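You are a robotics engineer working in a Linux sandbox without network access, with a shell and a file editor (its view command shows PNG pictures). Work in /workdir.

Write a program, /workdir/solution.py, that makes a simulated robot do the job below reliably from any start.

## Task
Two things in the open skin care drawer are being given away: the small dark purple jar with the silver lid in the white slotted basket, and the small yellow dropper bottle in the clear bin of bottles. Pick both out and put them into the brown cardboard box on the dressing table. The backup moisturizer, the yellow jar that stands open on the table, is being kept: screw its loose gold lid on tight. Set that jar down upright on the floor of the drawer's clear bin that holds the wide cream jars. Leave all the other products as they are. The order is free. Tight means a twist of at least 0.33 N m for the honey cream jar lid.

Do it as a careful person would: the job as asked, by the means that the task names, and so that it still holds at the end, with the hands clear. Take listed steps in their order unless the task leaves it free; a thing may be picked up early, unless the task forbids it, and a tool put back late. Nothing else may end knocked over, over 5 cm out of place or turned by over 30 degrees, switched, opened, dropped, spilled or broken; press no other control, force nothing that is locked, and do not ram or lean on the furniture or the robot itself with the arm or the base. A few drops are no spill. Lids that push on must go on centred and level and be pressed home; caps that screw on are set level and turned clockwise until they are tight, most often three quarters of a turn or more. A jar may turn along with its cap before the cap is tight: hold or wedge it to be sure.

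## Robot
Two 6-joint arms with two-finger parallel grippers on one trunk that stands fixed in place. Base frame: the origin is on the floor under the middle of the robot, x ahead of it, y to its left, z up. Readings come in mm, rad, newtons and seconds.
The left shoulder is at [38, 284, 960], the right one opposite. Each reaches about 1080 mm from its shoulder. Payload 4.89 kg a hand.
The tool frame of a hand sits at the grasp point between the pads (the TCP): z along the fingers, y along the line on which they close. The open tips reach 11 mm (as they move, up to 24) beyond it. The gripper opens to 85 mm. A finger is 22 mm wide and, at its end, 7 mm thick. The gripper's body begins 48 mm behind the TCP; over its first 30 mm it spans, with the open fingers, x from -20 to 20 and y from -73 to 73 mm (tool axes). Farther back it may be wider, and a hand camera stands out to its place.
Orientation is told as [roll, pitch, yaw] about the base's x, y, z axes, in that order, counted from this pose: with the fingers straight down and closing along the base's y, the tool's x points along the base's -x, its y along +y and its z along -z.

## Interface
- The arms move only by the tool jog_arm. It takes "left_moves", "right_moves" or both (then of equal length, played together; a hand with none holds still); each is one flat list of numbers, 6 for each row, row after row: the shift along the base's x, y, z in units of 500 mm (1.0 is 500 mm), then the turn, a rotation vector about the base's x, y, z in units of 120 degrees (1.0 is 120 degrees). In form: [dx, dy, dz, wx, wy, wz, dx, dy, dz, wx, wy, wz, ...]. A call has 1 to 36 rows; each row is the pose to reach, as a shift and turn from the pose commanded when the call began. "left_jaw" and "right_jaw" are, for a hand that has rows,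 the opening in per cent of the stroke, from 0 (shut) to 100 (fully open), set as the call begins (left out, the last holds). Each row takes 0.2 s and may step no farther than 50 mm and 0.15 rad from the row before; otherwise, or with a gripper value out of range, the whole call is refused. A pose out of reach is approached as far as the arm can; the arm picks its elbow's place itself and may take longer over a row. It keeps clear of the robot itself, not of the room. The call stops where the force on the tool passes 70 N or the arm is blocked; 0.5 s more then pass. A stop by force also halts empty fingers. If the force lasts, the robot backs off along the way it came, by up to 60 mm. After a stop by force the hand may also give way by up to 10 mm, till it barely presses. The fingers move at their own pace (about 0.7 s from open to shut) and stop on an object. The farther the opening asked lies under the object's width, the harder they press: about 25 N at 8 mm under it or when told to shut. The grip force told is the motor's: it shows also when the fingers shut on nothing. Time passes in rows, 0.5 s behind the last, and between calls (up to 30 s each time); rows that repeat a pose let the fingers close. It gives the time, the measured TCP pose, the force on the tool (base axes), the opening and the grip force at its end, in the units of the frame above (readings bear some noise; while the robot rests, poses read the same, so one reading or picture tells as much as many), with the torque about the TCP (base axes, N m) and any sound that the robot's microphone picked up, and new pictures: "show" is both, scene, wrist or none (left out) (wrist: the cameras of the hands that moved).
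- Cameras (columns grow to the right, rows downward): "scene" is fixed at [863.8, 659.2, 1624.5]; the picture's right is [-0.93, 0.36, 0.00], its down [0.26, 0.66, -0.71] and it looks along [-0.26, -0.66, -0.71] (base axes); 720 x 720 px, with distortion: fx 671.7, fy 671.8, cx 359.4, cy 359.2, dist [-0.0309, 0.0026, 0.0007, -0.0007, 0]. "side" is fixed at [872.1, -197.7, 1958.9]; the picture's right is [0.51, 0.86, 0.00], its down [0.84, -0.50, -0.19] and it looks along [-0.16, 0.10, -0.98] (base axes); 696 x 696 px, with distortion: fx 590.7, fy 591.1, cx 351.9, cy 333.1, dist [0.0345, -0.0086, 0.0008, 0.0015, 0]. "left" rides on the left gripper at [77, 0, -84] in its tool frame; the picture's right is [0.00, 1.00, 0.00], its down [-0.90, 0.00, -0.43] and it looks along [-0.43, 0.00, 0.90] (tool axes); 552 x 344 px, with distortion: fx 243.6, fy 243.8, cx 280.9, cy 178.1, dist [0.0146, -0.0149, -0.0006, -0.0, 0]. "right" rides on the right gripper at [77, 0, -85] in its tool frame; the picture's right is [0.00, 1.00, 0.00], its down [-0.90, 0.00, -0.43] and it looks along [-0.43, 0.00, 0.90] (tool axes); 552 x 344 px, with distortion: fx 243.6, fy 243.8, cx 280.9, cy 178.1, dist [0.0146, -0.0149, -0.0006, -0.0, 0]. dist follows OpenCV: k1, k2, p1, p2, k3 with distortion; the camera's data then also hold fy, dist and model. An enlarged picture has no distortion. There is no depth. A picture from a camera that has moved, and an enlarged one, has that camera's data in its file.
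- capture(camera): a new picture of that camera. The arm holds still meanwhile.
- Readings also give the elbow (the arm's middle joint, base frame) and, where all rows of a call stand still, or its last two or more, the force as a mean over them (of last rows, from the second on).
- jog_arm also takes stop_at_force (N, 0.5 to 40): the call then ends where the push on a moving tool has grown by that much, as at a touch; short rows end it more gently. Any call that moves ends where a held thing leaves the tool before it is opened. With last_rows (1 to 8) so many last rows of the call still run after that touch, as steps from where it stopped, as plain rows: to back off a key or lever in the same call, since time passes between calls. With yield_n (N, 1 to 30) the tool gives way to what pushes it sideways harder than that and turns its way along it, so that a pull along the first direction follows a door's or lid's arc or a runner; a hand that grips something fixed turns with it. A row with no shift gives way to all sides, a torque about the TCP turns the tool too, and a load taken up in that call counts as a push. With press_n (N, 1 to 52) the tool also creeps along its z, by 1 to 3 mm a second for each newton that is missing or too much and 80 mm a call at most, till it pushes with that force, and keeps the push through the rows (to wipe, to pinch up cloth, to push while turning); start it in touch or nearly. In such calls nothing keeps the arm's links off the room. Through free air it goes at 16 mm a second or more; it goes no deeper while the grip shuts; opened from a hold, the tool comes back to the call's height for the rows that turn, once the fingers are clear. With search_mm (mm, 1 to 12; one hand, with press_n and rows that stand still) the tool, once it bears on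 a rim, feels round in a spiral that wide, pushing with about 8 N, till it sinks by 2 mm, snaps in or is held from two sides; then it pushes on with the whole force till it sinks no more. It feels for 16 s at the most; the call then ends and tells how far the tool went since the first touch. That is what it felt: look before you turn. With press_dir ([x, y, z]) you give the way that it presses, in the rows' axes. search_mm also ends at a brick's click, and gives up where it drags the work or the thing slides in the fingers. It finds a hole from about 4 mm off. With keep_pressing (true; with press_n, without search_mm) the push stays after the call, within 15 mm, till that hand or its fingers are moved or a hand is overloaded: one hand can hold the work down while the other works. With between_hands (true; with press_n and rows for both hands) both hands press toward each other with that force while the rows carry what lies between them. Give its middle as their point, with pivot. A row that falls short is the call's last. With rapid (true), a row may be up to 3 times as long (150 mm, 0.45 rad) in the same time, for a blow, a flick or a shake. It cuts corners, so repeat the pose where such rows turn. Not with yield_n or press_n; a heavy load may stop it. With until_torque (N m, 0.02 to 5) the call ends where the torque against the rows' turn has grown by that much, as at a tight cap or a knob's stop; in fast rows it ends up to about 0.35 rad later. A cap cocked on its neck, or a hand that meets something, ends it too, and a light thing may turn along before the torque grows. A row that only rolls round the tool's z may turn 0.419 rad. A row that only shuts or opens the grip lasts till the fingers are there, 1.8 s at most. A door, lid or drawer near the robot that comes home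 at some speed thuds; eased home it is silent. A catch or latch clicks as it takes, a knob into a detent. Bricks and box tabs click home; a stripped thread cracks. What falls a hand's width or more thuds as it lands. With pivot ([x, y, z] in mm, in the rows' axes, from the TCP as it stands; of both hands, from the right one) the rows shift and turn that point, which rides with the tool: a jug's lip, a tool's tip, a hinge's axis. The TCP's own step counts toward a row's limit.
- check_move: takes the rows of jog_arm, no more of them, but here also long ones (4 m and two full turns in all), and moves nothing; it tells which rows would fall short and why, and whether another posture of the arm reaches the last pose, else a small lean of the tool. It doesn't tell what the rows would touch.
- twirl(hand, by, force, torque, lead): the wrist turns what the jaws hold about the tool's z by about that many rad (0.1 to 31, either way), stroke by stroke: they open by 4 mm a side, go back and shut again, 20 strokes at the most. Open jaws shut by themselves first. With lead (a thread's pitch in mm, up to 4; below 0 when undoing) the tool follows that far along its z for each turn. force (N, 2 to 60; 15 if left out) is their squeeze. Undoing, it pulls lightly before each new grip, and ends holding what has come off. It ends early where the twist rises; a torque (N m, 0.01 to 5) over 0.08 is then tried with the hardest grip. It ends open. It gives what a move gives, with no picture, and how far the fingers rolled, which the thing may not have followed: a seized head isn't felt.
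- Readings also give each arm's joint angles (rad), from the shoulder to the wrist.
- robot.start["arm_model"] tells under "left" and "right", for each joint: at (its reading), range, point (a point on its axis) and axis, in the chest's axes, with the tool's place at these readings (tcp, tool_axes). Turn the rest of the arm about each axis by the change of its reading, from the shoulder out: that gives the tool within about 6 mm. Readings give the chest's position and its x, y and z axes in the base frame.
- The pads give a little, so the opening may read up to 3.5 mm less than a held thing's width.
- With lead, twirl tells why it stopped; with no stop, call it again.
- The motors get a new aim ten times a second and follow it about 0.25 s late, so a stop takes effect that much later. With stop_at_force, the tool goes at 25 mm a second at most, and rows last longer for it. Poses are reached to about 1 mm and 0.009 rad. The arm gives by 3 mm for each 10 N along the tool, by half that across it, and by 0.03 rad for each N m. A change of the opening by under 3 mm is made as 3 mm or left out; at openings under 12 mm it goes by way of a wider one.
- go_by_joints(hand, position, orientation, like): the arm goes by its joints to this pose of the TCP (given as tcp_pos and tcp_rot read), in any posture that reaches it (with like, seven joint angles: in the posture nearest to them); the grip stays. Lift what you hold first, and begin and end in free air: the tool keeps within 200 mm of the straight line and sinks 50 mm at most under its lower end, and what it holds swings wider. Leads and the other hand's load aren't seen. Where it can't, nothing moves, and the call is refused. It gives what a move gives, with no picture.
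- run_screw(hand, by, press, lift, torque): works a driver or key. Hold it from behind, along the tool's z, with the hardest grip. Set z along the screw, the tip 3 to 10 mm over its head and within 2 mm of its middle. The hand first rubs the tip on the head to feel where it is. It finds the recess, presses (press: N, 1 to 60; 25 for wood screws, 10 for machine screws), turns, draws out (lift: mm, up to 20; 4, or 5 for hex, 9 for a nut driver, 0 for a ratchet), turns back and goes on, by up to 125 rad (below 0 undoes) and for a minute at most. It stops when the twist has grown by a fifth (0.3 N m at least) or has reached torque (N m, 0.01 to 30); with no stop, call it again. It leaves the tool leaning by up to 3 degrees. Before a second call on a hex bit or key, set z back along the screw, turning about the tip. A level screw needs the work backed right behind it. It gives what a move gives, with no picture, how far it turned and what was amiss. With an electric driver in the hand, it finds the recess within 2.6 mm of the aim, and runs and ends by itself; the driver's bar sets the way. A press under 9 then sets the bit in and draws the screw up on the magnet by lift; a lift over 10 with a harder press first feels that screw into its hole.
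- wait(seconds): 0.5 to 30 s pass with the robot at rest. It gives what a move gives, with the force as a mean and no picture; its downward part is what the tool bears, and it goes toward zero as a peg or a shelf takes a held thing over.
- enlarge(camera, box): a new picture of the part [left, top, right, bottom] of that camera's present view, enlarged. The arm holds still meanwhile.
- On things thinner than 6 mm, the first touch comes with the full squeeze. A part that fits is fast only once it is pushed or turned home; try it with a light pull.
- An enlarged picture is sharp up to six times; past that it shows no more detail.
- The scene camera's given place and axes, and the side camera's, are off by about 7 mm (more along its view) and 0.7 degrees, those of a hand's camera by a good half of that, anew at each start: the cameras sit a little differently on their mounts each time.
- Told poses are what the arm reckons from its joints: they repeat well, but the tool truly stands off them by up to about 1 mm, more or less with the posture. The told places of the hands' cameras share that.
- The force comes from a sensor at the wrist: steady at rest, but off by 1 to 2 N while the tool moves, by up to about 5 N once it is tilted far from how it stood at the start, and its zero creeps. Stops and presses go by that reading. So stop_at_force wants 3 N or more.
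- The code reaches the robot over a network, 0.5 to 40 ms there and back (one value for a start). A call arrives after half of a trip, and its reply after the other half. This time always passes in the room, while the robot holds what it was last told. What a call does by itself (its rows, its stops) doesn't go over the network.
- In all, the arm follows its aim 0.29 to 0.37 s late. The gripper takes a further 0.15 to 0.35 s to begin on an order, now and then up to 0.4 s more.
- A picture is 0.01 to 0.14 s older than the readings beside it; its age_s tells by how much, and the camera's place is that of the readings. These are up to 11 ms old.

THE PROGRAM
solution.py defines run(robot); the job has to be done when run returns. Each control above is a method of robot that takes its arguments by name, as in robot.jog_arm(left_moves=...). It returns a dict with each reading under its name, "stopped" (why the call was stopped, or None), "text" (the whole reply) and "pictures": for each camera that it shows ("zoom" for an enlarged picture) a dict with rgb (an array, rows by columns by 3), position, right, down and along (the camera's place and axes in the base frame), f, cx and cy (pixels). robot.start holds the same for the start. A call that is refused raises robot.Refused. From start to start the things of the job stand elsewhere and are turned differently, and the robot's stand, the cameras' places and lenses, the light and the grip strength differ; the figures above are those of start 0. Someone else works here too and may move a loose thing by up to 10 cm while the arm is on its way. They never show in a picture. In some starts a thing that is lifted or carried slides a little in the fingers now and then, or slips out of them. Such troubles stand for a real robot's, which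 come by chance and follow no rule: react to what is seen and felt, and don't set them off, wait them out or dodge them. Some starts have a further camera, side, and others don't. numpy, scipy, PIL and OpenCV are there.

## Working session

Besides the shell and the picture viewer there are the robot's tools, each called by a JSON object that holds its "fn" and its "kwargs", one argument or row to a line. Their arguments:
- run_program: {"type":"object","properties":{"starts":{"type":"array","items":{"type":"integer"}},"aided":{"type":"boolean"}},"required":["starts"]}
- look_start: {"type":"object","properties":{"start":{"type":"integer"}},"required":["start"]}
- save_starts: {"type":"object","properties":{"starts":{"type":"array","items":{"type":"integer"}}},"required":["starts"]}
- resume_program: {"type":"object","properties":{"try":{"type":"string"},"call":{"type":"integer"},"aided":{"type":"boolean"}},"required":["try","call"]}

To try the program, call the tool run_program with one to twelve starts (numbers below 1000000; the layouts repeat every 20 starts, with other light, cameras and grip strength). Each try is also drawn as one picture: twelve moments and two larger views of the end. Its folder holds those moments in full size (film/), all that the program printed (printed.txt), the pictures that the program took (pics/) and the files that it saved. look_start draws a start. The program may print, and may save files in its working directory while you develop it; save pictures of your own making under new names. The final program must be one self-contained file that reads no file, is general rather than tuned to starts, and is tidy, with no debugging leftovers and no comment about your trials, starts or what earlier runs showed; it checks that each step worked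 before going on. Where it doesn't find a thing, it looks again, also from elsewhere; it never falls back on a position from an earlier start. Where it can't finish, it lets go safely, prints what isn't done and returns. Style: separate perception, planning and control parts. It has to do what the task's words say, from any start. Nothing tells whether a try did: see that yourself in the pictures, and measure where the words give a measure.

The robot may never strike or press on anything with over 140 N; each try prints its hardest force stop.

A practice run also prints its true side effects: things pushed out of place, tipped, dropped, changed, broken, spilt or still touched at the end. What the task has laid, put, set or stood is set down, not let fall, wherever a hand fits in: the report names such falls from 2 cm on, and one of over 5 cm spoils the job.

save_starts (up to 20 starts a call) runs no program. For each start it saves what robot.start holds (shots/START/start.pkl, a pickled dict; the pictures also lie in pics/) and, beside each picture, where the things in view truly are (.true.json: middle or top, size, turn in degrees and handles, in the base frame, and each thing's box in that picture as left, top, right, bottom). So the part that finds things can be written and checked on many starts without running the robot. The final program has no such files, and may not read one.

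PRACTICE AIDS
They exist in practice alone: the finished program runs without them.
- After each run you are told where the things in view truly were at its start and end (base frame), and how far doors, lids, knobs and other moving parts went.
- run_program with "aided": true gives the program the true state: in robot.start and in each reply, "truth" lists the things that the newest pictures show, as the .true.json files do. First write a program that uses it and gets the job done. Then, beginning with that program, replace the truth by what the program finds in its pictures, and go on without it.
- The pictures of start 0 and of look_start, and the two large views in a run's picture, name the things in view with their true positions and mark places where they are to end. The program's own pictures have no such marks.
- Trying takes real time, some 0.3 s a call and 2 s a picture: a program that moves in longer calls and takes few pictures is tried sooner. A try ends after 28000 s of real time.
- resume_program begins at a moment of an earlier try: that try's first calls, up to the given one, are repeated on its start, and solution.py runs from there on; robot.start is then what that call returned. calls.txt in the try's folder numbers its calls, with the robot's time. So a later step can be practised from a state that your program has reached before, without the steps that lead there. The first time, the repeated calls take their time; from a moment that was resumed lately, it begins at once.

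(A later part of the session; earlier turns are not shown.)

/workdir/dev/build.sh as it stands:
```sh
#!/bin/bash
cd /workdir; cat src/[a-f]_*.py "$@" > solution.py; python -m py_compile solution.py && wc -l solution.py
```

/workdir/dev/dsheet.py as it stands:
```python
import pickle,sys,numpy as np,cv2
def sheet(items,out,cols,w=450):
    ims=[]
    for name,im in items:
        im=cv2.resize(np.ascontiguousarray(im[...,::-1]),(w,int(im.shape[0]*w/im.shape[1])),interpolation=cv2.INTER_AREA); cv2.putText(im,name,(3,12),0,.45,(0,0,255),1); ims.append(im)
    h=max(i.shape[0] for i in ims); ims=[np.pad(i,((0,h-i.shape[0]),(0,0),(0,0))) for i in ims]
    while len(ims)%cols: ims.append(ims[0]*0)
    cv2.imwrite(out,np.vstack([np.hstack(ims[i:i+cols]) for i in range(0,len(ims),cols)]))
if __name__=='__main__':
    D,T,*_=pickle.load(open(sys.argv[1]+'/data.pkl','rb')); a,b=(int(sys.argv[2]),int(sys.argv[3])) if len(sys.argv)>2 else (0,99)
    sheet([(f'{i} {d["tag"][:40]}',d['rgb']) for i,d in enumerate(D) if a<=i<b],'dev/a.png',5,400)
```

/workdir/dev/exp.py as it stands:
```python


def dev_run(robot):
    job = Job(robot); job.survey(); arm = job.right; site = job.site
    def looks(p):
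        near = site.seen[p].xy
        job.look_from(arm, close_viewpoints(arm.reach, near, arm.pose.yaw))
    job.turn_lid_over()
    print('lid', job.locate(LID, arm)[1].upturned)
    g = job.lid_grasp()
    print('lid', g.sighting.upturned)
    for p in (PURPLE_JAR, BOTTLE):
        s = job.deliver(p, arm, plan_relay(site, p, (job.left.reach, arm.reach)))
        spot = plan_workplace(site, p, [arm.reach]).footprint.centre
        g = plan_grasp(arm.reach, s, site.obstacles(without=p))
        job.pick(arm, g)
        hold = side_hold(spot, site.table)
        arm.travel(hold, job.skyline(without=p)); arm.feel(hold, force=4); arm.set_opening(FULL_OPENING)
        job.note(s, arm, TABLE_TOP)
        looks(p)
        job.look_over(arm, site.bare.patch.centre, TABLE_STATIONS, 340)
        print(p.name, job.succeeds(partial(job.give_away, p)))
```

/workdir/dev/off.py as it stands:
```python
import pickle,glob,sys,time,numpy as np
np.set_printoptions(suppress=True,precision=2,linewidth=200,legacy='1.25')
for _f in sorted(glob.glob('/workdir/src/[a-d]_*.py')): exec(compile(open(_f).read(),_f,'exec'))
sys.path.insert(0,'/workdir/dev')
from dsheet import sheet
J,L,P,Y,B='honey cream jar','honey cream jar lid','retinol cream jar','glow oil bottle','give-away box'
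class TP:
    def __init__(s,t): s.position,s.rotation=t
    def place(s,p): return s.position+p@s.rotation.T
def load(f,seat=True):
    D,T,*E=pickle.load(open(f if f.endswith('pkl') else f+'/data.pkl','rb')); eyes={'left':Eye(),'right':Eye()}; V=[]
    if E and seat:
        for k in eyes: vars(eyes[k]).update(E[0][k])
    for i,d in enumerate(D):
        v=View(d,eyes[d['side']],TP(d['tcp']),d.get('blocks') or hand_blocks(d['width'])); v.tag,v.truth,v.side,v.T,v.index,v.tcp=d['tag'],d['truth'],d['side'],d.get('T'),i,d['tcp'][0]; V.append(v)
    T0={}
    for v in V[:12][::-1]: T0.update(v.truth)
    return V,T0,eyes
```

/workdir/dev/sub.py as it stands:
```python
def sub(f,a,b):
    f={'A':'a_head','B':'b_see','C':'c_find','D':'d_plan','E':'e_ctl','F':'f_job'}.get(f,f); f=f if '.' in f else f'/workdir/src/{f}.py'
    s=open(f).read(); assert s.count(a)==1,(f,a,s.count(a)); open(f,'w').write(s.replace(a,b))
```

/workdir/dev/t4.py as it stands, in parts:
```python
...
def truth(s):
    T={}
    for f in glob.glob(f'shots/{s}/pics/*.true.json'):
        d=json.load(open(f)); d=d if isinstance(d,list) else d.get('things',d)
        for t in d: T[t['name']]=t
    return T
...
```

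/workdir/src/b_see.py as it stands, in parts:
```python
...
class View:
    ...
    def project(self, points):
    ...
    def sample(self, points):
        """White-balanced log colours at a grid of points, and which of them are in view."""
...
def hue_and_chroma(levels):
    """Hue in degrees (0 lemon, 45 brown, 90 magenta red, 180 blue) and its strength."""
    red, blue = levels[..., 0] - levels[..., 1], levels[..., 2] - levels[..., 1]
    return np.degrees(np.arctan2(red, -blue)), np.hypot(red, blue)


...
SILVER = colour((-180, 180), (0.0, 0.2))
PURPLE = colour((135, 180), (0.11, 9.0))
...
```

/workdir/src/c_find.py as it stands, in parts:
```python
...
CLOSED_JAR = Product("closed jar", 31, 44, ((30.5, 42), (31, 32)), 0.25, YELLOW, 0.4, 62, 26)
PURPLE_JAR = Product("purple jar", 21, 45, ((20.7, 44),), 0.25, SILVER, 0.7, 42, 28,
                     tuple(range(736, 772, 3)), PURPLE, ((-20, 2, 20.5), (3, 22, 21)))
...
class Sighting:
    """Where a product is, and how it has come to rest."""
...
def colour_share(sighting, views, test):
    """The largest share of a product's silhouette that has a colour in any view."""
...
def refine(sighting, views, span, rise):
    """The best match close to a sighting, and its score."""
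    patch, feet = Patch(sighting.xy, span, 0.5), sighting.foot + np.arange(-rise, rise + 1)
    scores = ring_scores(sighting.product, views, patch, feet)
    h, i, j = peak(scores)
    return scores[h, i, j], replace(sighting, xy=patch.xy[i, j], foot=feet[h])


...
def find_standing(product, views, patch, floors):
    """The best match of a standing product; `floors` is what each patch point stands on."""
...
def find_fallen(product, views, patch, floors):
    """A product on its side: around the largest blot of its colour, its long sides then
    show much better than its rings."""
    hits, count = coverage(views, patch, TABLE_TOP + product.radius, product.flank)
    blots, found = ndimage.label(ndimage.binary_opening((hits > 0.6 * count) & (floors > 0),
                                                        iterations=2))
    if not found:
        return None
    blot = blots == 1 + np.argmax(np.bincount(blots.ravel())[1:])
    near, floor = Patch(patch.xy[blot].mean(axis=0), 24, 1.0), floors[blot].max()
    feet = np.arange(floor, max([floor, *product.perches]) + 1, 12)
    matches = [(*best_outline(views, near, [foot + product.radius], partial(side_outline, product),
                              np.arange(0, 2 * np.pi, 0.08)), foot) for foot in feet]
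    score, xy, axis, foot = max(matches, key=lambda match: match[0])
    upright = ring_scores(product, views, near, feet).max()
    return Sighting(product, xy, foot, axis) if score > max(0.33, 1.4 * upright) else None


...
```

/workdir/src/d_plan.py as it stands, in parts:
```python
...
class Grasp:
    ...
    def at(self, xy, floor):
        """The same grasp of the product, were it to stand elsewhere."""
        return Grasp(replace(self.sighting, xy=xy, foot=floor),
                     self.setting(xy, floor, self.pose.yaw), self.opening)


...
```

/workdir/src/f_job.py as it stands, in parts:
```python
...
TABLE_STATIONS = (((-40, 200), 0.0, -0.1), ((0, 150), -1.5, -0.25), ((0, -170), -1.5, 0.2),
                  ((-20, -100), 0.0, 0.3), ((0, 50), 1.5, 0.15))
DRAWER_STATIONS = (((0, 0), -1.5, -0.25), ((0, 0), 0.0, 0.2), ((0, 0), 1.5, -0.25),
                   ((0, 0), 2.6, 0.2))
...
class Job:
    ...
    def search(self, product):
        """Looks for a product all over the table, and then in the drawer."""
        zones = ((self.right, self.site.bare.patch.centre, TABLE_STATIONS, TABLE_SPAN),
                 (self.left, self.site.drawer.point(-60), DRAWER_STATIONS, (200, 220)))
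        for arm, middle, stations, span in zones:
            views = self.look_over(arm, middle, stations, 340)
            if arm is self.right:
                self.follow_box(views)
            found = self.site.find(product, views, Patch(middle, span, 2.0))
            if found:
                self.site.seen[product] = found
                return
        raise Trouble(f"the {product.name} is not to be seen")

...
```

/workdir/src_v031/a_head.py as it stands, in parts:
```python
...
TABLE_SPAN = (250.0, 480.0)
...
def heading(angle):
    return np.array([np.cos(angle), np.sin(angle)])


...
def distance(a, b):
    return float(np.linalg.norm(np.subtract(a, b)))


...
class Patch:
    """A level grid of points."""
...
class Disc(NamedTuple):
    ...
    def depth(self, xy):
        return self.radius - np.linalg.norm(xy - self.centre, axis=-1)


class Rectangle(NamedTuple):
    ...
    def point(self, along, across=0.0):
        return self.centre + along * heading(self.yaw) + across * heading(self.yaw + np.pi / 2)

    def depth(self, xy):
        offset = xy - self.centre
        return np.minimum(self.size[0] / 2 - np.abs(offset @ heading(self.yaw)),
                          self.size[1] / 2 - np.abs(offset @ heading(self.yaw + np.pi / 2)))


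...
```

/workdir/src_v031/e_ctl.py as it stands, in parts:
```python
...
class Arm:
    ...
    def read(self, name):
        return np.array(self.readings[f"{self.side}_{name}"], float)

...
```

View /workdir/dev/a.png

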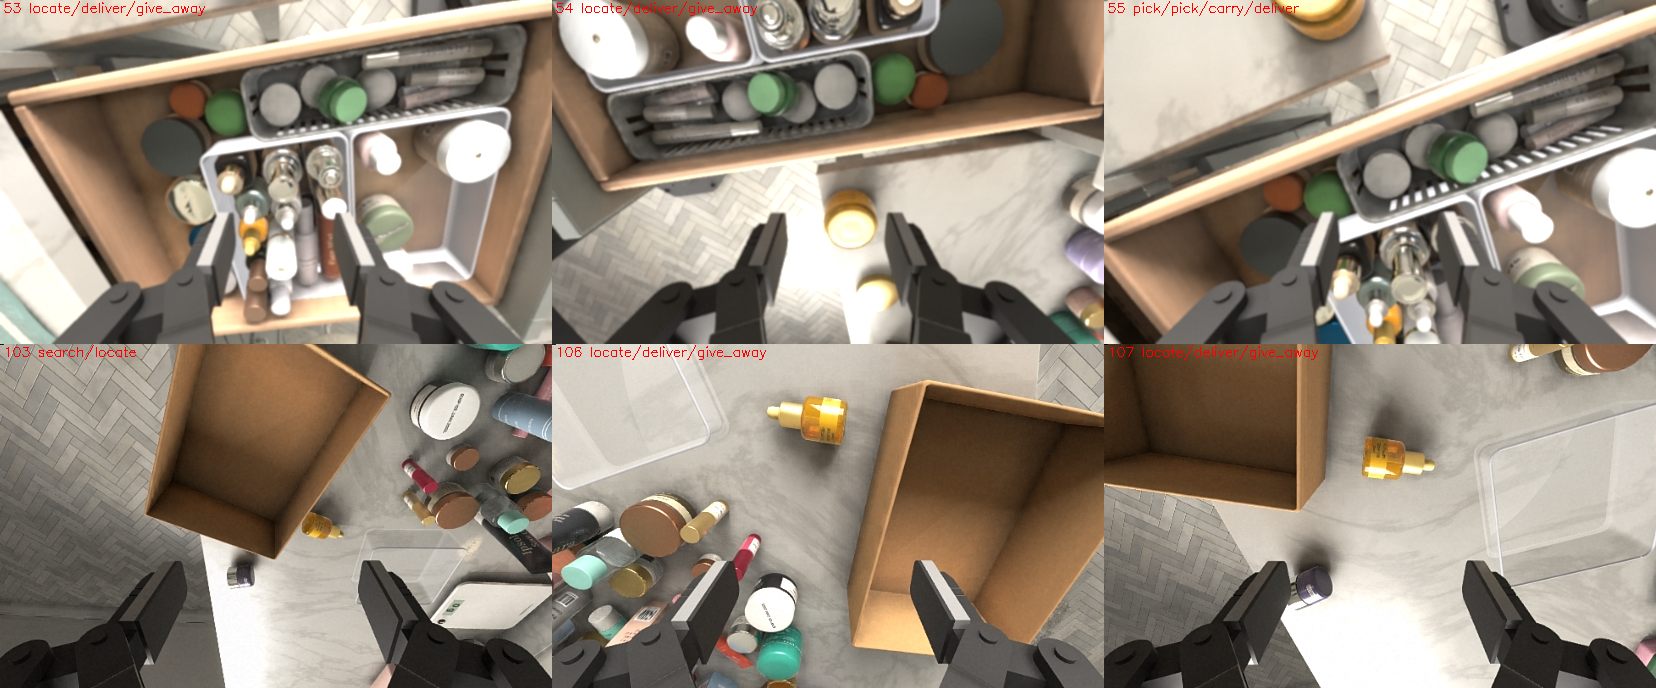

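```bash
cd /workdir; cat > dev/t33.py <<'E'
exec(open('/workdir/dev/off.py').read())
res={}
for f in sorted(sum((glob.glob(a) for a in sys.argv[1:]),[])):
    V,T,e=load(f)
    for a,b in zip(V,V[1:]):
        if not(a.tag.startswith(('locate','looks')) and a.tag==b.tag and a.side==b.side and abs(a.tcp[2]-936)<5 and distance(a.tcp,b.tcp)<100): continue
        t=b.truth.get(P) or a.truth.get(P); mid=(a.tcp+b.tcp)[:2]/2
        if t and distance(mid,t['centre'][:2])<50 and t['tilt']<20:
            s=refine(Sighting(PURPLE_JAR,np.array(t['centre'][:2]),t['foot_top_z'][0]),[a,b],4,2)
            k='drawer' if t['centre'][1]>100 else 'box' if t['foot_top_z'][0]>762 else 'table'
            res.setdefault(k,[]).append((s[0],colour_share(s[1],[a,b],PURPLE),colour_share(s[1],[a,b],SILVER),s[1].foot))
        # false matches at the old place once the jar has gone
        p0=T[P]['centre'][:2] if P in T else None
        if p0 is not None and distance(mid,p0)<150 and a.side=='left' and (not t or distance(t['centre'][:2],p0)>60):
            patch=Patch(p0,60,1.5); r=find_standing(PURPLE_JAR,[a,b],patch,np.full(patch.shape,733.)*(patch.xy[...,1]<p0[1]+35))
            if r: res.setdefault('false',[]).append((refine(r,[a,b],1,0)[0],colour_share(r,[a,b],PURPLE),colour_share(r,[a,b],SILVER),r.foot))
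for k,r in res.items():
    r=np.array(r); np.set_printoptions(precision=3); print(k,len(r),'\n',np.percentile(r,[0,5,25,50,95,100],axis=0))
E
python dev/t33.py 'runs/029_*' 'runs/03*'
```

```text
drawer 41 
 [[  0.419   0.      0.96  756.   ]
 [  0.582   0.      0.961 756.   ]
 [  0.597   0.001   0.984 759.   ]
 [  0.614   0.003   0.996 760.   ]
 [  0.67    0.03    1.    760.   ]
 [  0.68    0.049   1.    760.   ]]
table 29 
 [[  0.402   0.      0.969 758.   ]
 [  0.416   0.      0.972 758.   ]
 [  0.462   0.001   0.992 758.   ]
 [  0.484   0.002   0.999 758.   ]
 [  0.542   0.013   1.    762.   ]
 [  0.571   0.014   1.    762.   ]]
box 40 
 [[  0.424   0.      0.826 762.   ]
 [  0.484   0.      0.846 762.   ]
 [  0.561   0.001   0.873 763.75 ]
 [  0.597   0.002   0.882 765.5  ]
 [  0.706   0.023   0.94  766.   ]
 [  0.742   0.03    0.946 766.   ]]
false 9 
 [[  0.466   0.      0.974 733.   ]
 [  0.468   0.      0.98  733.   ]
 [  0.494   0.      0.996 733.   ]
 [  0.5     0.      1.    733.   ]
 [  0.644   0.023   1.    760.   ]
 [  0.65    0.03    1.    760.   ]]
```

```bash
cd /workdir; cat > dev/t34.py <<'E'
exec(open('/workdir/dev/off.py').read())
_bo=best_outline; last=[]
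def best_outline(*a):
    r=_bo(*a); last.append(r[0]); return r
_rs=ring_scores; up=[]
def ring_scores(*a):
    r=_rs(*a); up.append(r.max()); return r
items=[]
for f,idx in (('runs/034_start11',(40,41,42,43,44,45)),('runs/034_start18',(40,41)),('runs/034_start7',(40,41)),('runs/033_start5',(40,41))):
    V,T,e=load(f)
    for i in idx:
        v=V[i]; t=v.truth.get(P)
        if not t: print(f,i,'unseen'); continue
        c=np.array(t['centre']); patch=Patch(c[:2],50,0.5)
        items.append((f'{f[5:]} {i}',cv2.remap(v.rgb,v.project(patch.at(781.)),None,cv2.INTER_CUBIC)[::-1,::-1].copy()))
        body=c[:2]-9*heading(np.radians(t['yaw']-90)); l,s=v.sample(Patch(body,6,1.).at(795.)); h,ch=hue_and_chroma(l)
        msg=''
        if i%2:
            last.clear(); up.clear(); pa=Patch(c[:2],60,1.5); find_fallen(PURPLE_JAR,[V[i-1],v],pa,np.full(pa.shape,760.)); msg=(last,up)
        print(f,i,np.percentile(h,[10,50,90]),np.percentile(ch,[10,50,90]),s.mean(),msg)
sheet(items,'dev/a.png',6,260)
E
python dev/t34.py
```

```text
runs/034_start11 40 [-169.82  173.78  175.37] [0.07 0.33 0.39] 1.0 
runs/034_start11 41 [-172.75  172.31  175.58] [0.05 0.28 0.35] 1.0 ([0.42139181], [0.26596028])
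runs/034_start11 42 [-156.17 -129.6  -106.68] [0.02 0.02 0.03] 0.0 
runs/034_start11 43 [171.37 174.11 176.2 ] [0.25 0.33 0.36] 1.0 ([0.39364305], [0.33546734])
runs/034_start11 44 [-171.45  173.69  175.89] [0.07 0.34 0.39] 1.0 
runs/034_start11 45 [-172.85  173.25  176.57] [0.05 0.28 0.35] 1.0 ([0.40295717], [0.29463845])
runs/034_start18 40 [-78.65 -18.07 166.22] [0.01 0.02 0.07] 1.0 
runs/034_start18 41 [-102.75  -38.89  172.87] [0.01 0.02 0.18] 1.0 ([0.516081], [0.25988483])
runs/034_start7 40 [170.34 173.9  175.44] [0.16 0.35 0.37] 1.0 
runs/034_start7 41 [162.19 173.09 176.06] [0.07 0.29 0.37] 1.0 ([0.4524336], [0.24114123])
runs/033_start5 40 [169.3  175.09 177.12] [0.05 0.28 0.34] 1.0 
runs/033_start5 41 [-162.15  173.48  176.23] [0.03 0.26 0.33] 1.0 ([0.47494644], [0.24259639])
```

View /workdir/dev/a.png

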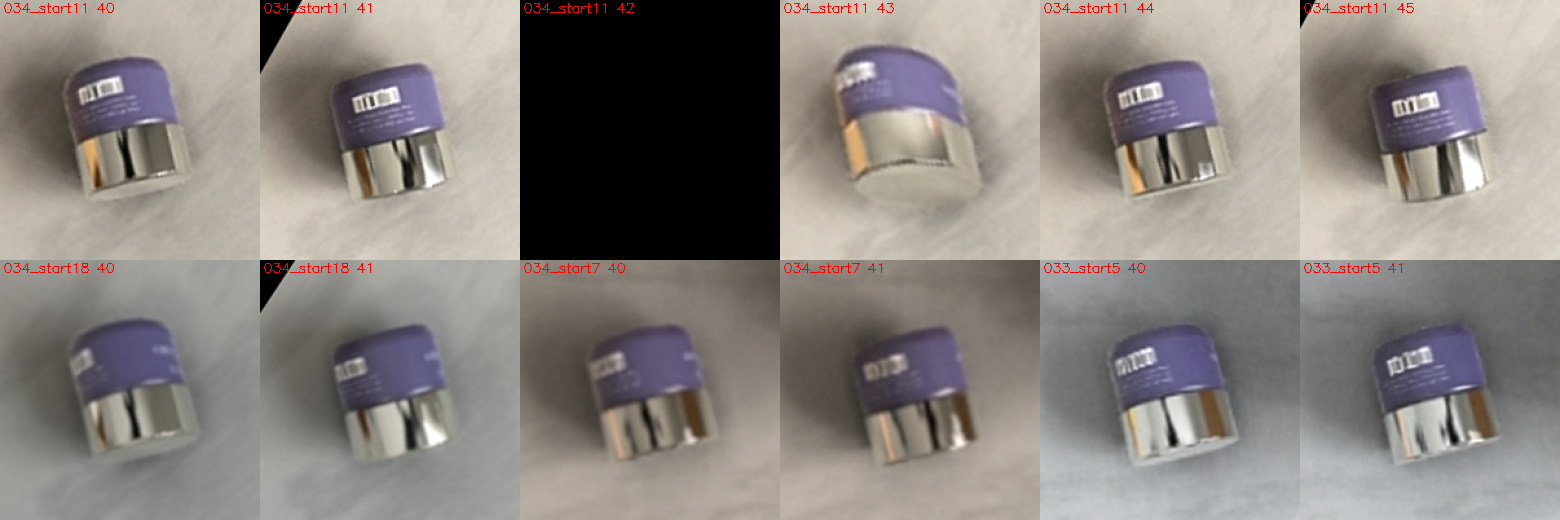

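```bash
cd /workdir; sed -n 160,214p runs/034_start11/log.txt | grep "find_\|PIC" | cut -c1-200; python dev/dsheet.py runs/034_start11 40 50
```

```text
115   PIC 38 dev_run/run
117   PIC 39 dev_run/run
119   PIC 40 locate/deliver/give_away
121   PIC 41 locate/deliver/give_away
    find_standing 0.2s purple jar pics [40, 41] [ 661.4 -770. ] foot 759 axis None err [ -84.6 -139. ] dz 6 tilt 89
    find_fallen 0.0s purple jar pics [40, 41] [ 745.62 -630.01] foot 760.0 axis 0.32 err [-0.38  0.99] dz 7 tilt 89
123   PIC 42 locate/deliver/give_away
125   PIC 43 locate/deliver/give_away
    find_standing 0.2s purple jar pics [42, 43] [ 740.4 -640. ] foot 767 axis None err [-5.6 -9. ] dz 14 tilt 89
    find_fallen 0.0s purple jar None
127   PIC 44 locate/deliver/give_away
129   PIC 45 locate/deliver/give_away
    find_standing 0.1s purple jar pics [44, 45] [ 756.4 -612. ] foot 766 axis None err [10.4 19. ] dz 13 tilt 89
    find_fallen 0.0s purple jar None
131   PIC 46 search/locate
133   PIC 47 search/locate
135   PIC 48 search/locate
137   PIC 49 search/locate
139   PIC 50 search/locate
    find_box 0.2s [ 768.27 -364.36] 67.0 true [768.0, -365.0, 805.0] -113.0
    find_standing 1.7s purple jar pics [46, 47, 48, 49, 50] [647.   75.8] foot 760.0 axis None err [-99.  706.8] dz 7 tilt 89
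    find_fallen 0.1s purple jar pics [46, 47, 48, 49, 50] [ 748.1  -596.18] foot 760.0 axis 1.2 err [ 2.1  34.82] dz 7 tilt 89
141   PIC 51 locate/deliver/give_away
143   PIC 52 locate/deliver/give_away
    find_standing 0.2s purple jar pics [51, 52] [705.  181.8] foot 733.0 axis None err [-41.  812.8] dz -20 tilt 89
    find_fallen 0.0s purple jar None
146   PIC 53 locate/deliver/give_away
148   PIC 54 locate/deliver/give_away
    find_standing 0.4s purple jar pics [53, 54] [708.5 191.3] foot 733.0 axis None err [-37.5 822.3] dz -20 tilt 89
    find_fallen 0.0s purple jar None
```

View /workdir/dev/a.png

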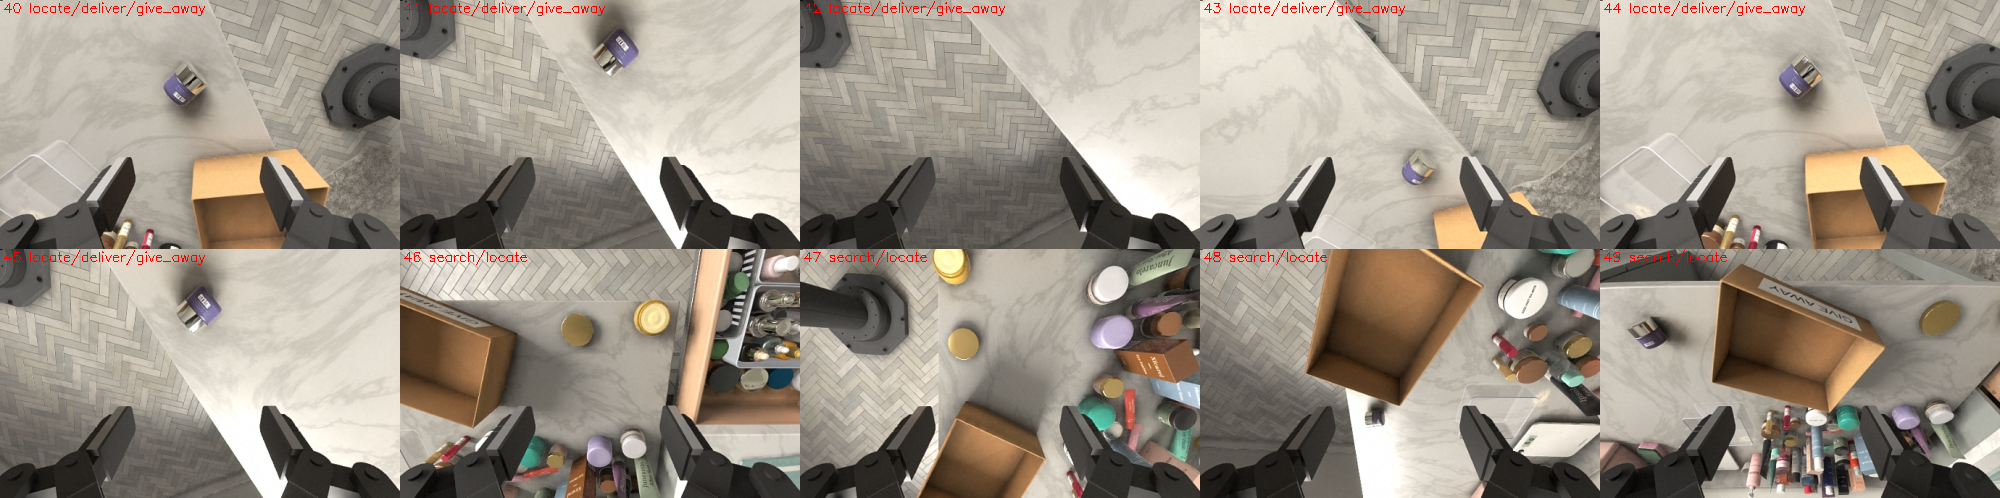

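```bash
cd /workdir; cat runs/0[23]*/log.txt | grep "still_there" | grep purple | awk '{print $NF, $(NF-2)}' | sort -n | awk 'NR<14{printf "%s %s; ",$1,$2} END{print NR}'; cat > dev/t35.py <<'E'
exec(open('/workdir/dev/off.py').read())
sv=[];se=[]
for f in sorted(sum((glob.glob(a) for a in sys.argv[1:]),[])):
    try: V,T,e=load(f)
    except Exception: continue
    vs=[v for v in V if v.tag.startswith('survey_drawer')]
    t=T.get(P)
    if vs and t: sv.append(refine(Sighting(PURPLE_JAR,np.array(t['centre'][:2]),t['foot_top_z'][0]),vs,4,4)[0])
    i=0
    while i<len(V):
        if V[i].tag.startswith('search'):
            j=i
            while j<len(V) and V[j].tag.startswith('search') and V[j].side==V[i].side: j+=1
            vs=V[i:j]; ts=[v.truth[P] for v in vs if P in v.truth]
            if ts and ts[0]['tilt']<20 and (V[i].side=='left')==(ts[0]['centre'][1]>100):
                t=ts[0]; se.append((f[5:],V[i].side,t['centre'],round(float(refine(Sighting(PURPLE_JAR,np.array(t['centre'][:2]),t['foot_top_z'][0]),vs,4,4)[0]),2)))
            i=j
        else: i+=1
print(len(sv),np.sort(sv)[:10],np.median(sv)); print(*se,sep='\n')
V,T,e=load('runs/034_start11')
for idx,xy,ft in (((40,41),(661.4,-770),759),((42,43),(740.4,-640),767),((44,45),(756.4,-612),766),((46,47,48,49,50),(647,75.8),760)):
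    print(refine(Sighting(PURPLE_JAR,np.array(xy),ft),[V[i] for i in idx],4,4)[0])
E
python dev/t35.py 'runs/02[5-9]_*' 'runs/03*'
```

```text
-0.07 False; -0.06 False; -0.06 False; -0.05 False; -0.03 False; 0.11 False; 0.35 True; 0.40 True; 0.40 True; 0.42 True; 0.42 True; 0.42 True; 0.44 True; 49
54 [0.67 0.69 0.7  0.71 0.72 0.73 0.73 0.75 0.75 0.75] 0.7891611

0.2553947
0.36937165
0.2616109
0.25337112
```

```bash
cd /workdir; cat > /tmp/e.py <<'E'
exec(open('dev/sub.py').read())
sub('C','((20.7, 44),), 0.25, SILVER','((20.7, 44),), 0.33, SILVER')
sub('C','1.4 * upright','1.25 * upright')
sub('F','''        """Looks for a product all over the table, and then in the drawer."""
        zones = ((self.right, self.site.bare.patch.centre, TABLE_STATIONS, TABLE_SPAN),
                 (self.left, self.site.drawer.point(-60), DRAWER_STATIONS, (200, 220)))
''','''        """Looks for a product all over the table, and in the drawer if it got lost near it."""
        zones = [(self.right, self.site.bare.patch.centre, TABLE_STATIONS, TABLE_SPAN)]
        if self.site.drawer.depth(self.site.seen[product].xy) > -80:
            zones.append((self.left, self.site.drawer.point(-60), DRAWER_STATIONS, (200, 220)))
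''')
E
python /tmp/e.py; dev/build.sh dev/tail.py dev/exp.py; cp -r src src_v034
```

```text
1602 solution.py
```

{"fn": "run_program", "kwargs": {
  "starts": [11,3],
  "aided": true
}}

```text
start 11: the program ran to its end; ended at 571 s after 216 calls; force stops 0; side effects: none; picture: runs/035_start11/film.png
truly, at the start (base frame, mm): retinol cream jar middle [707.0, 179.0, 779.0], turned 0.0 degrees; give-away box middle [768.0, -365.0, 805.0], turned -113.0 degrees; glow oil bottle middle [767.0, 338.0, 757.0], turned -90.0 degrees; honey cream jar middle [702.0, 45.0, 780.0], turned -29.0 degrees; cream bin top [568.0, 335.0, 734.0], turned -90.0 degrees; rose lotion bottle cap middle [619.0, 246.0, 807.0], turned -90.0 degrees; neck cream jar lid middle [527.0, 260.0, 790.0], turned -90.0 degrees; renewing serum bottle dropper middle [672.0, 247.0, 786.0], turned -90.0 degrees; vitamin serum bottle cap middle [671.0, 283.0, 802.0], turned -90.0 degrees; neck cream jar middle [527.0, 260.0, 764.0], turned -90.0 degrees; essence bottle cap middle [715.0, 251.0, 809.0], turned -90.0 degrees; lip scrub jar lid middle [642.0, 197.0, 775.0], turned 111.0 degrees; rose lotion bottle middle [619.0, 246.0, 768.0], turned -90.0 degrees; lip care stick middle [537.0, 191.0, 750.0], turned -96.0 degrees; lip shine stick middle [546.0, 207.0, 750.0], turned 92.0 degrees; cream spatula middle [600.0, 356.0, 780.0], turned -62.0 degrees
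truly, at the end (base frame, mm): retinol cream jar middle [768.0, -365.0, 785.0], turned -52.0 degrees; give-away box middle [768.0, -365.0, 805.0], turned -113.0 degrees; glow oil bottle middle [814.0, -296.0, 781.0], turned -27.0 degrees; honey cream jar middle [702.0, 45.0, 780.0], turned -29.0 degrees; cream bin top [568.0, 335.0, 734.0], turned -90.0 degrees; glow oil bottle dropper middle [807.0, -311.0, 779.0], turned -27.0 degrees; retinol cream jar lid middle [756.0, -373.0, 785.0], turned -52.0 degrees; lip balm stick cap middle [990.0, -390.0, 816.0], turned -90.0 degrees; expired clay mask jar lid middle [990.0, -310.0, 798.0], turned -90.0 degrees; expired clay mask jar middle [990.0, -310.0, 781.0], turned -90.0 degrees; lip balm stick middle [990.0, -390.0, 792.0], turned -90.0 degrees; lip balm stick cap middle [1010.0, -440.0, 816.0], turned -70.0 degrees; aloe cream jar lid middle [1010.0, -220.0, 803.0], turned -15.0 degrees; lip balm stick middle [1010.0, -440.0, 792.0], turned -70.0 degrees; face lotion bottle cap middle [1084.0, -304.0, 882.0], turned -42.0 degrees; aloe cream jar middle [1010.0, -220.0, 782.0], turned -15.0 degrees
lid True
lid False
purple jar True
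@ 192 pic 65 Trouble: the yellow dropper bottle does not come to stand.
yellow dropper bottle True

start 3: the program ran to its end; ended at 929 s after 371 calls; force stops 1, the hardest at 70 N; side effects: none; picture: runs/035_start3/film.png
truly, at the start (base frame, mm): retinol cream jar middle [657.0, 129.0, 779.0], turned 0.0 degrees; give-away box middle [739.0, -546.0, 805.0], turned -18.0 degrees; glow oil bottle middle [717.0, 288.0, 757.0], turned -90.0 degrees; honey cream jar middle [871.0, -181.0, 780.0], turned -176.0 degrees; cream bin top [518.0, 285.0, 734.0], turned -90.0 degrees; rose lotion bottle cap middle [569.0, 196.0, 807.0], turned -90.0 degrees; renewing serum bottle dropper middle [622.0, 197.0, 786.0], turned -90.0 degrees; vitamin serum bottle cap middle [621.0, 233.0, 802.0], turned -90.0 degrees; neck cream jar lid middle [477.0, 210.0, 790.0], turned -90.0 degrees; essence bottle cap middle [665.0, 201.0, 809.0], turned -90.0 degrees; retinol cream jar lid middle [657.0, 129.0, 794.0], turned 0.0 degrees; lip scrub jar lid middle [592.0, 147.0, 775.0], turned 111.0 degrees; peptide serum bottle dropper middle [668.0, 245.0, 783.0], turned -90.0 degrees; rose lotion bottle middle [569.0, 196.0, 768.0], turned -90.0 degrees; day lotion bottle cap middle [681.0, 292.0, 813.0], turned -90.0 degrees; lip scrub jar middle [596.0, 145.0, 763.0], turned 111.0 degrees
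truly, at the end (base frame, mm): retinol cream jar middle [693.0, -207.0, 781.0], turned -68.0 degrees; give-away box middle [737.0, -535.0, 805.0], turned -22.0 degrees; glow oil bottle middle [707.0, -407.0, 777.0], turned 87.0 degrees; honey cream jar middle [871.0, -181.0, 780.0], turned -176.0 degrees; cream bin top [518.0, 286.0, 734.0], turned -90.0 degrees; glow oil bottle dropper middle [690.0, -402.0, 775.0], turned 87.0 degrees; retinol cream jar lid middle [679.0, -211.0, 781.0], turned -68.0 degrees; lip balm stick middle [940.0, -440.0, 792.0], turned -90.0 degrees; lip balm stick cap middle [940.0, -440.0, 816.0], turned -90.0 degrees; expired clay mask jar lid middle [940.0, -360.0, 798.0], turned -90.0 degrees; expired clay mask jar middle [940.0, -360.0, 781.0], turned -90.0 degrees; lip balm stick middle [960.0, -490.0, 792.0], turned -70.0 degrees; lip balm stick cap middle [960.0, -490.0, 816.0], turned -70.0 degrees; aloe cream jar lid middle [960.0, -270.0, 803.0], turned -15.0 degrees; aloe cream jar middle [960.0, -270.0, 782.0], turned -15.0 degrees; lip salve pot lid middle [1005.0, -420.0, 777.0], turned -60.0 degrees
lid True
lid False
@ 129 pic 45 Trouble: the fingers closed to 33 mm, not 42.
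@ 146 pic 53 Trouble: the fingers met something beside the purple jar.
@ 161 pic 59 Trouble: the fingers closed to 33 mm, not 42.
@ 205 pic 78 Trouble: the purple jar slipped out of the fingers.
@ 232 pic 91 Trouble: the fingers met something beside the purple jar.
@ 247 pic 97 Trouble: the fingers closed to 33 mm, not 42.
@ 247 pic 97 Trouble: the purple jar did not get to its place.
purple jar False
@ 302 pic 115 Trouble: the yellow dropper bottle slipped out of the fingers.
@ 319 pic 123 Trouble: the fingers met something beside the yellow dropper bottle.
@ 332 pic 129 Trouble: the fingers met something beside the yellow dropper bottle.
@ 345 pic 135 Trouble: the fingers met something beside the yellow dropper bottle.
@ 358 pic 141 Trouble: the fingers met something beside the yellow dropper bottle.
@ 371 pic 147 Trouble: the fingers met something beside the yellow dropper bottle.
@ 371 pic 147 Trouble: the yellow dropper bottle did not get to its place.
yellow dropper bottle False
```

```bash
cd /workdir; sed -n 130,470p runs/035_start3/log.txt | grep "find_fallen\|find_standing\|plan_grasp\|TROUBLE\|stopped\|jaw" | cut -c1-230 | sed -n 1,95p
```

```text
    find_standing 0.2s purple jar pics [30, 31] [ 712.3 -164.9] foot 760.0 axis None err [0.3 2.1] dz 0 tilt 0
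    find_fallen 0.0s purple jar None
    plan_grasp 0.0s [ 712.3  -164.9   810.02] yaw 0.18 lean 0.0 opening 70.0
94 249.6 right 1 {'right_jaw': 82.35} [ 721.2 -209.9  936.1] [-1.39  0.    0.01] miss 0.0 w 70.0 g 0.1 F [-0.7 -0.3 -0.5] T [ 0.04 -0.11  0.01]
98 257.6 right 1 {'right_jaw': 38.82} [ 711.6 -165.7  810.3] [0.18 0.   0.  ] miss 0.1 w 41.6 g 28.9 F [-0.2 -0.1 -0.3] T [0.05 0.   0.01]
100 264.6 right 3 {'stop_at_force': 4} [ 668.5 -211.6  792.2] [0.24 1.31 0.02] miss 14.2 w 41.6 g 28.4 F [ 0.3 -1.3  2.8] T [-0.05  0.44  0.21] stopped in row 3 (right hand): the force on the tool changed by as much as was asked; 
101 266.4 right 1 {'right_jaw': 100.0} [ 668.7 -211.8  793. ] [ 0.26  1.31 -0.  ] miss 0.8 w 84.8 g 0.0 F [ 0.5 -1.   3.7] T [-0.06  0.42  0.17]
    find_standing 0.2s purple jar None
    find_fallen 0.0s purple jar pics [40, 41] [ 708.48 -198.38] foot 760.0 axis 4.96 err [16.48  7.62] dz 3 tilt 89
    find_standing 0.1s purple jar None
    find_fallen 0.0s purple jar pics [42, 43] [ 700.37 -182.74] foot 760.0 axis 1.2 err [ 8.37 23.26] dz 3 tilt 89
    plan_grasp 0.0s [ 700.37 -182.74  789.02] yaw 1.20 lean 0.0 opening 70.0
124 317.9 right 1 {'right_jaw': 82.35} [ 703.  -154.6  935.9] [ 1.7 -0.   0. ] miss 0.0 w 70.0 g 0.0 F [ 0.2  0.2 -0.6] T [-0.01  0.    0.  ]
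128 324.6 right 1 {'right_jaw': 38.82} [ 700.5 -182.7  788.5] [ 1.2  -0.01  0.  ] miss 0.2 w 32.8 g 0.1 F [-0.3  0.3  0.1] T [-0.03 -0.09  0.02]
129 326.0 right 1 {'right_jaw': 82.35} [ 700.5 -182.6  788.5] [ 1.2  -0.01  0.  ] miss 0.1 w 70.0 g 0.1 F [-0.6  0.3  0. ] T [-0.04 -0.09  0.02]
TROUBLE the fingers closed to 33 mm, not 42 
    find_standing 0.2s purple jar None
    find_fallen 0.0s purple jar pics [48, 49] [ 690.47 -205.46] foot 760.0 axis 0.24 err [-1.53  0.54] dz 3 tilt 89
    find_standing 0.2s purple jar None
    find_fallen 0.0s purple jar pics [50, 51] [ 707.56 -196.94] foot 760.0 axis 1.84 err [15.56  9.06] dz 3 tilt 89
    plan_grasp 0.0s [ 707.56 -196.94  789.02] yaw -1.30 lean 0.0 opening 70.0
146 369.8 right 2 {'stop_at_force': 6.0} [ 707.8 -196.8  817.4] [-1.3  0.  -0. ] miss 28.4 w 70.4 g 0.9 F [-0.6 -0.1  1.9] T [-0.05  0.07  0.01] stopped in row 2 (right hand): the force on the tool changed by as much as was asked;
TROUBLE the fingers met something beside the purple jar 
    find_standing 0.1s purple jar None
    find_fallen 0.0s purple jar pics [56, 57] [ 699.31 -182.95] foot 760.0 axis 1.28 err [ 7.31 23.05] dz 3 tilt 89
    plan_grasp 0.0s [ 699.31 -182.95  789.02] yaw 1.28 lean 0.0 opening 70.0
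160 404.7 right 1 {'right_jaw': 38.82} [ 699.4 -182.8  789.4] [ 1.28 -0.   -0.  ] miss 0.1 w 32.8 g 0.0 F [-0.3  0.4  0.2] T [-0.04 -0.06  0.01]
161 406.1 right 1 {'right_jaw': 82.35} [ 699.4 -182.8  789.4] [ 1.28 -0.   -0.  ] miss 0.0 w 70.0 g 0.1 F [-0.4  0.   0.2] T [ 0.   -0.07  0.01]
TROUBLE the fingers closed to 33 mm, not 42 
    find_standing 0.1s purple jar None
    find_fallen 0.0s purple jar pics [62, 63] [ 687.63 -207.31] foot 760.0 axis 0.24 err [-5.37 -1.31] dz 3 tilt 89
    find_standing 0.2s purple jar None
    find_fallen 0.0s purple jar pics [64, 65] [ 708.54 -199.75] foot 760.0 axis 4.96 err [15.54  6.25] dz 3 tilt 89
    find_standing 0.1s purple jar None
    find_fallen 0.0s purple jar pics [66, 67] [ 689.56 -206.36] foot 760.0 axis 0.32 err [-3.44 -0.36] dz 3 tilt 89
    find_standing 2.1s purple jar pics [68, 69, 70, 71, 72] [776.1 202.9] foot 766 axis None err [ 83.1 408.9] dz 9 tilt 89
    find_fallen 0.1s purple jar pics [68, 69, 70, 71, 72] [ 692.27 -207.04] foot 760.0 axis 3.44 err [-0.73 -1.04] dz 3 tilt 89
    find_standing 0.2s purple jar pics [73, 74] [665.6 145.9] foot 733.0 axis None err [-27.4 351.9] dz -24 tilt 89
    find_fallen 0.0s purple jar None
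    find_standing 0.4s purple jar pics [75, 76] [657.6 142.4] foot 733.0 axis None err [-35.4 348.4] dz -24 tilt 89
    find_fallen 0.0s purple jar None
    plan_grasp 0.8s [657.6  142.4  784.42] yaw 1.94 lean -0.15 opening 70.0
203 515.1 right 1 {'right_jaw': 38.82} [667.1 146.9 793.5] [ 1.94 -0.15 -0.04] miss 12.1 w 38.8 g 16.4 F [25.9 15.9  8.7] T [ 0.23 -0.62  0.15]
205 524.4 right 1 {'right_jaw': 82.35} [ 741.  -545.2  911.6] [ 1.28 -0.15  0.04] miss 0.4 w 70.0 g 0.0 F [ 0.1  0.5 -0.5] T [-0.09  0.04  0.02]
TROUBLE the purple jar slipped out of the fingers 
    find_standing 0.1s purple jar None
    find_fallen 0.0s purple jar None
    find_standing 2.1s purple jar None
    find_fallen 0.1s purple jar pics [83, 84, 85, 86, 87] [ 691.9  -207.22] foot 760.0 axis 3.44 err [-1.1  -1.22] dz 3 tilt 89
    find_standing 0.2s purple jar None
    find_fallen 0.0s purple jar pics [88, 89] [ 707.94 -198.47] foot 760.0 axis 1.84 err [14.94  7.53] dz 3 tilt 89
    plan_grasp 0.0s [ 707.94 -198.47  789.02] yaw -1.30 lean 0.0 opening 70.0
232 586.3 right 2 {'stop_at_force': 6.0} [ 707.6 -198.3  817. ] [-1.3  -0.   -0.01] miss 28.0 w 70.4 g 0.8 F [-0.8  0.4  1.9] T [-0.1   0.09  0.  ] stopped in row 2 (right hand): the force on the tool changed by as much as was ask
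TROUBLE the fingers met something beside the purple jar 
    find_standing 0.1s purple jar None
    find_fallen 0.0s purple jar pics [94, 95] [ 699.65 -182.83] foot 760.0 axis 1.28 err [ 7.65 23.17] dz 3 tilt 89
    plan_grasp 0.0s [ 699.65 -182.83  789.02] yaw 1.28 lean 0.0 opening 70.0
246 621.3 right 1 {'right_jaw': 38.82} [ 699.4 -183.   788.7] [ 1.28  0.   -0.01] miss 0.2 w 33.2 g 0.2 F [-0.4  0.6  0.6] T [-0.04 -0.07  0.01]
247 622.7 right 1 {'right_jaw': 82.35} [ 699.9 -183.3  788.9] [ 1.28  0.   -0.01] miss 0.6 w 70.0 g 0.0 F [-0.1  0.4  0. ] T [-0.05 -0.02  0.01]
TROUBLE the fingers closed to 33 mm, not 42 
TROUBLE the purple jar did not get to its place 
    find_standing 0.1s yellow dropper bottle pics [97, 98] [717.6 285.4] foot 733.0 axis None err [ 0.6 -2.6] dz 0 tilt 0
    find_fallen 0.1s yellow dropper bottle None
    plan_grasp 1.2s [717.6  285.4  802.93] yaw -0.15 lean 0.0 opening 31.0
253 640.9 left 1 {'left_jaw': 36.47} [716.9 330.1 936.2] [ 1.57 -0.    0.  ] miss 0.0 w 31.6 g 0.0 F [-0.6 -1.2  0.7] T [ 0.17 -0.06  0.03]
257 650.7 left 1 {'left_jaw': 14.12} [716.8 285.4 803.3] [-0.15 -0.    0.  ] miss 0.2 w 20.8 g 28.6 F [-0.9 -0.3  0.8] T [ 0.05 -0.12  0.02]
259 658.1 left 2 {'stop_at_force': 5.0} [802.5 -46.5 829.9] [-0.11  0.   -0.  ] miss 7.0 w 20.8 g 28.3 F [-1.  -1.   1.4] T [ 0.15 -0.18 -0.01] stopped in row 2 (left hand): the force on the tool changed by as much as was asked; t
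260 659.3 left 1 {'left_jaw': 34.12} [801.7 -46.  830.1] [-0.11 -0.01  0.  ] miss 1.0 w 29.1 g 0.1 F [ 0.  -0.8  0.4] T [ 0.12 -0.01  0.  ]
    find_standing 0.1s yellow dropper bottle pics [100, 101] [801.7 -46.5] foot 760.0 axis None err [-0.3 -1.5] dz 0 tilt 0
    find_fallen 0.1s yellow dropper bottle None
    plan_grasp 0.0s [801.7  -46.5  829.93] yaw 0.90 lean 0.0 opening 49.0
266 677.8 right 1 {'right_jaw': 57.65} [788.6  -3.3 936.4] [ 1.87 -0.    0.  ] miss 0.1 w 49.2 g 0.1 F [ 0.3  0.  -1. ] T [0.01 0.04 0.01]
270 685.3 right 1 {'right_jaw': 14.12} [801.7 -46.8 830.4] [0.91 0.   0.  ] miss 1.1 w 21.2 g 28.2 F [-0.3  0.2  2.4] T [-0.02 -0.02  0.01]
272 693.6 right 3 {'stop_at_force': 4} [ 668.5 -317.4  794.1] [0.25 1.31 0.01] miss 16.1 w 21.2 g 28.9 F [ 0.9 -1.1  2.4] T [-0.06  0.41  0.19] stopped in row 3 (right hand): the force on the tool changed by as much as was asked; 
273 695.3 right 1 {'right_jaw': 100.0} [ 668.3 -317.4  794.3] [ 0.27  1.31 -0.01] miss 0.3 w 85.2 g 0.1 F [ 1.1 -0.8  3.4] T [-0.05  0.39  0.17]
    find_standing 0.1s yellow dropper bottle pics [110, 111] [ 717.3 -299.9] foot 760.0 axis None err [3.3 0.1] dz 11 tilt 95
    find_fallen 0.1s yellow dropper bottle pics [110, 111] [ 718.68 -298.2 ] foot 760.0 axis 3.44 err [4.68 1.8 ] dz 11 tilt 95
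    find_standing 0.2s yellow dropper bottle pics [112, 113] [ 723.68 -295.2 ] foot 760.0 axis None err [9.68 4.8 ] dz 11 tilt 95
    find_fallen 0.1s yellow dropper bottle pics [112, 113] [ 718.6  -298.15] foot 760.0 axis 3.44 err [4.6  1.85] dz 11 tilt 95
    plan_grasp 0.0s [ 718.6  -298.15  789.53] yaw 0.30 lean 0.0 opening 66.0
296 747.0 right 1 {'right_jaw': 77.65} [ 719.6 -253.6  935.9] [ 1.55 -0.01 -0.  ] miss 0.0 w 66.0 g 0.1 F [-0.2  0.2 -0.3] T [-0.02 -0.04  0.01]
300 755.1 right 1 {'right_jaw': 34.12} [ 718.4 -298.2  789.9] [ 0.29 -0.    0.  ] miss 0.0 w 36.9 g 28.2 F [0.  0.  0.5] T [0.02 0.   0.02]
302 758.9 right 1 {'right_jaw': 77.65} [ 727.  -388.5  899.2] [ 0.27  0.   -0.  ] miss 0.4 w 66.4 g 0.0 F [-0.2  0.4 -0.2] T [-0.05 -0.04  0.01]
TROUBLE the yellow dropper bottle slipped out of the fingers 
    find_standing 0.3s yellow dropper bottle pics [118, 119] [ 701.5 -408. ] foot 760.0 axis None err [-3.5  4. ] dz 9 tilt 95
    find_fallen 0.1s yellow dropper bottle pics [118, 119] [ 709.03 -414.  ] foot 760.0 axis 2.56 err [ 4.03 -2.  ] dz 9 tilt 95
```

```bash
cd /workdir; python - <<'E'
import pickle,sys
sys.path.insert(0,'dev')
from dsheet import sheet
D,T,*_=pickle.load(open('runs/035_start3/data.pkl','rb'))
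sheet([(f'{i} {D[i]["tag"][:40]}',D[i]['rgb']) for i in (42,43,44,50,51,52,56,57,58,120,121,122)],'dev/a.png',3,500)
E
```

```text
(no output)
```

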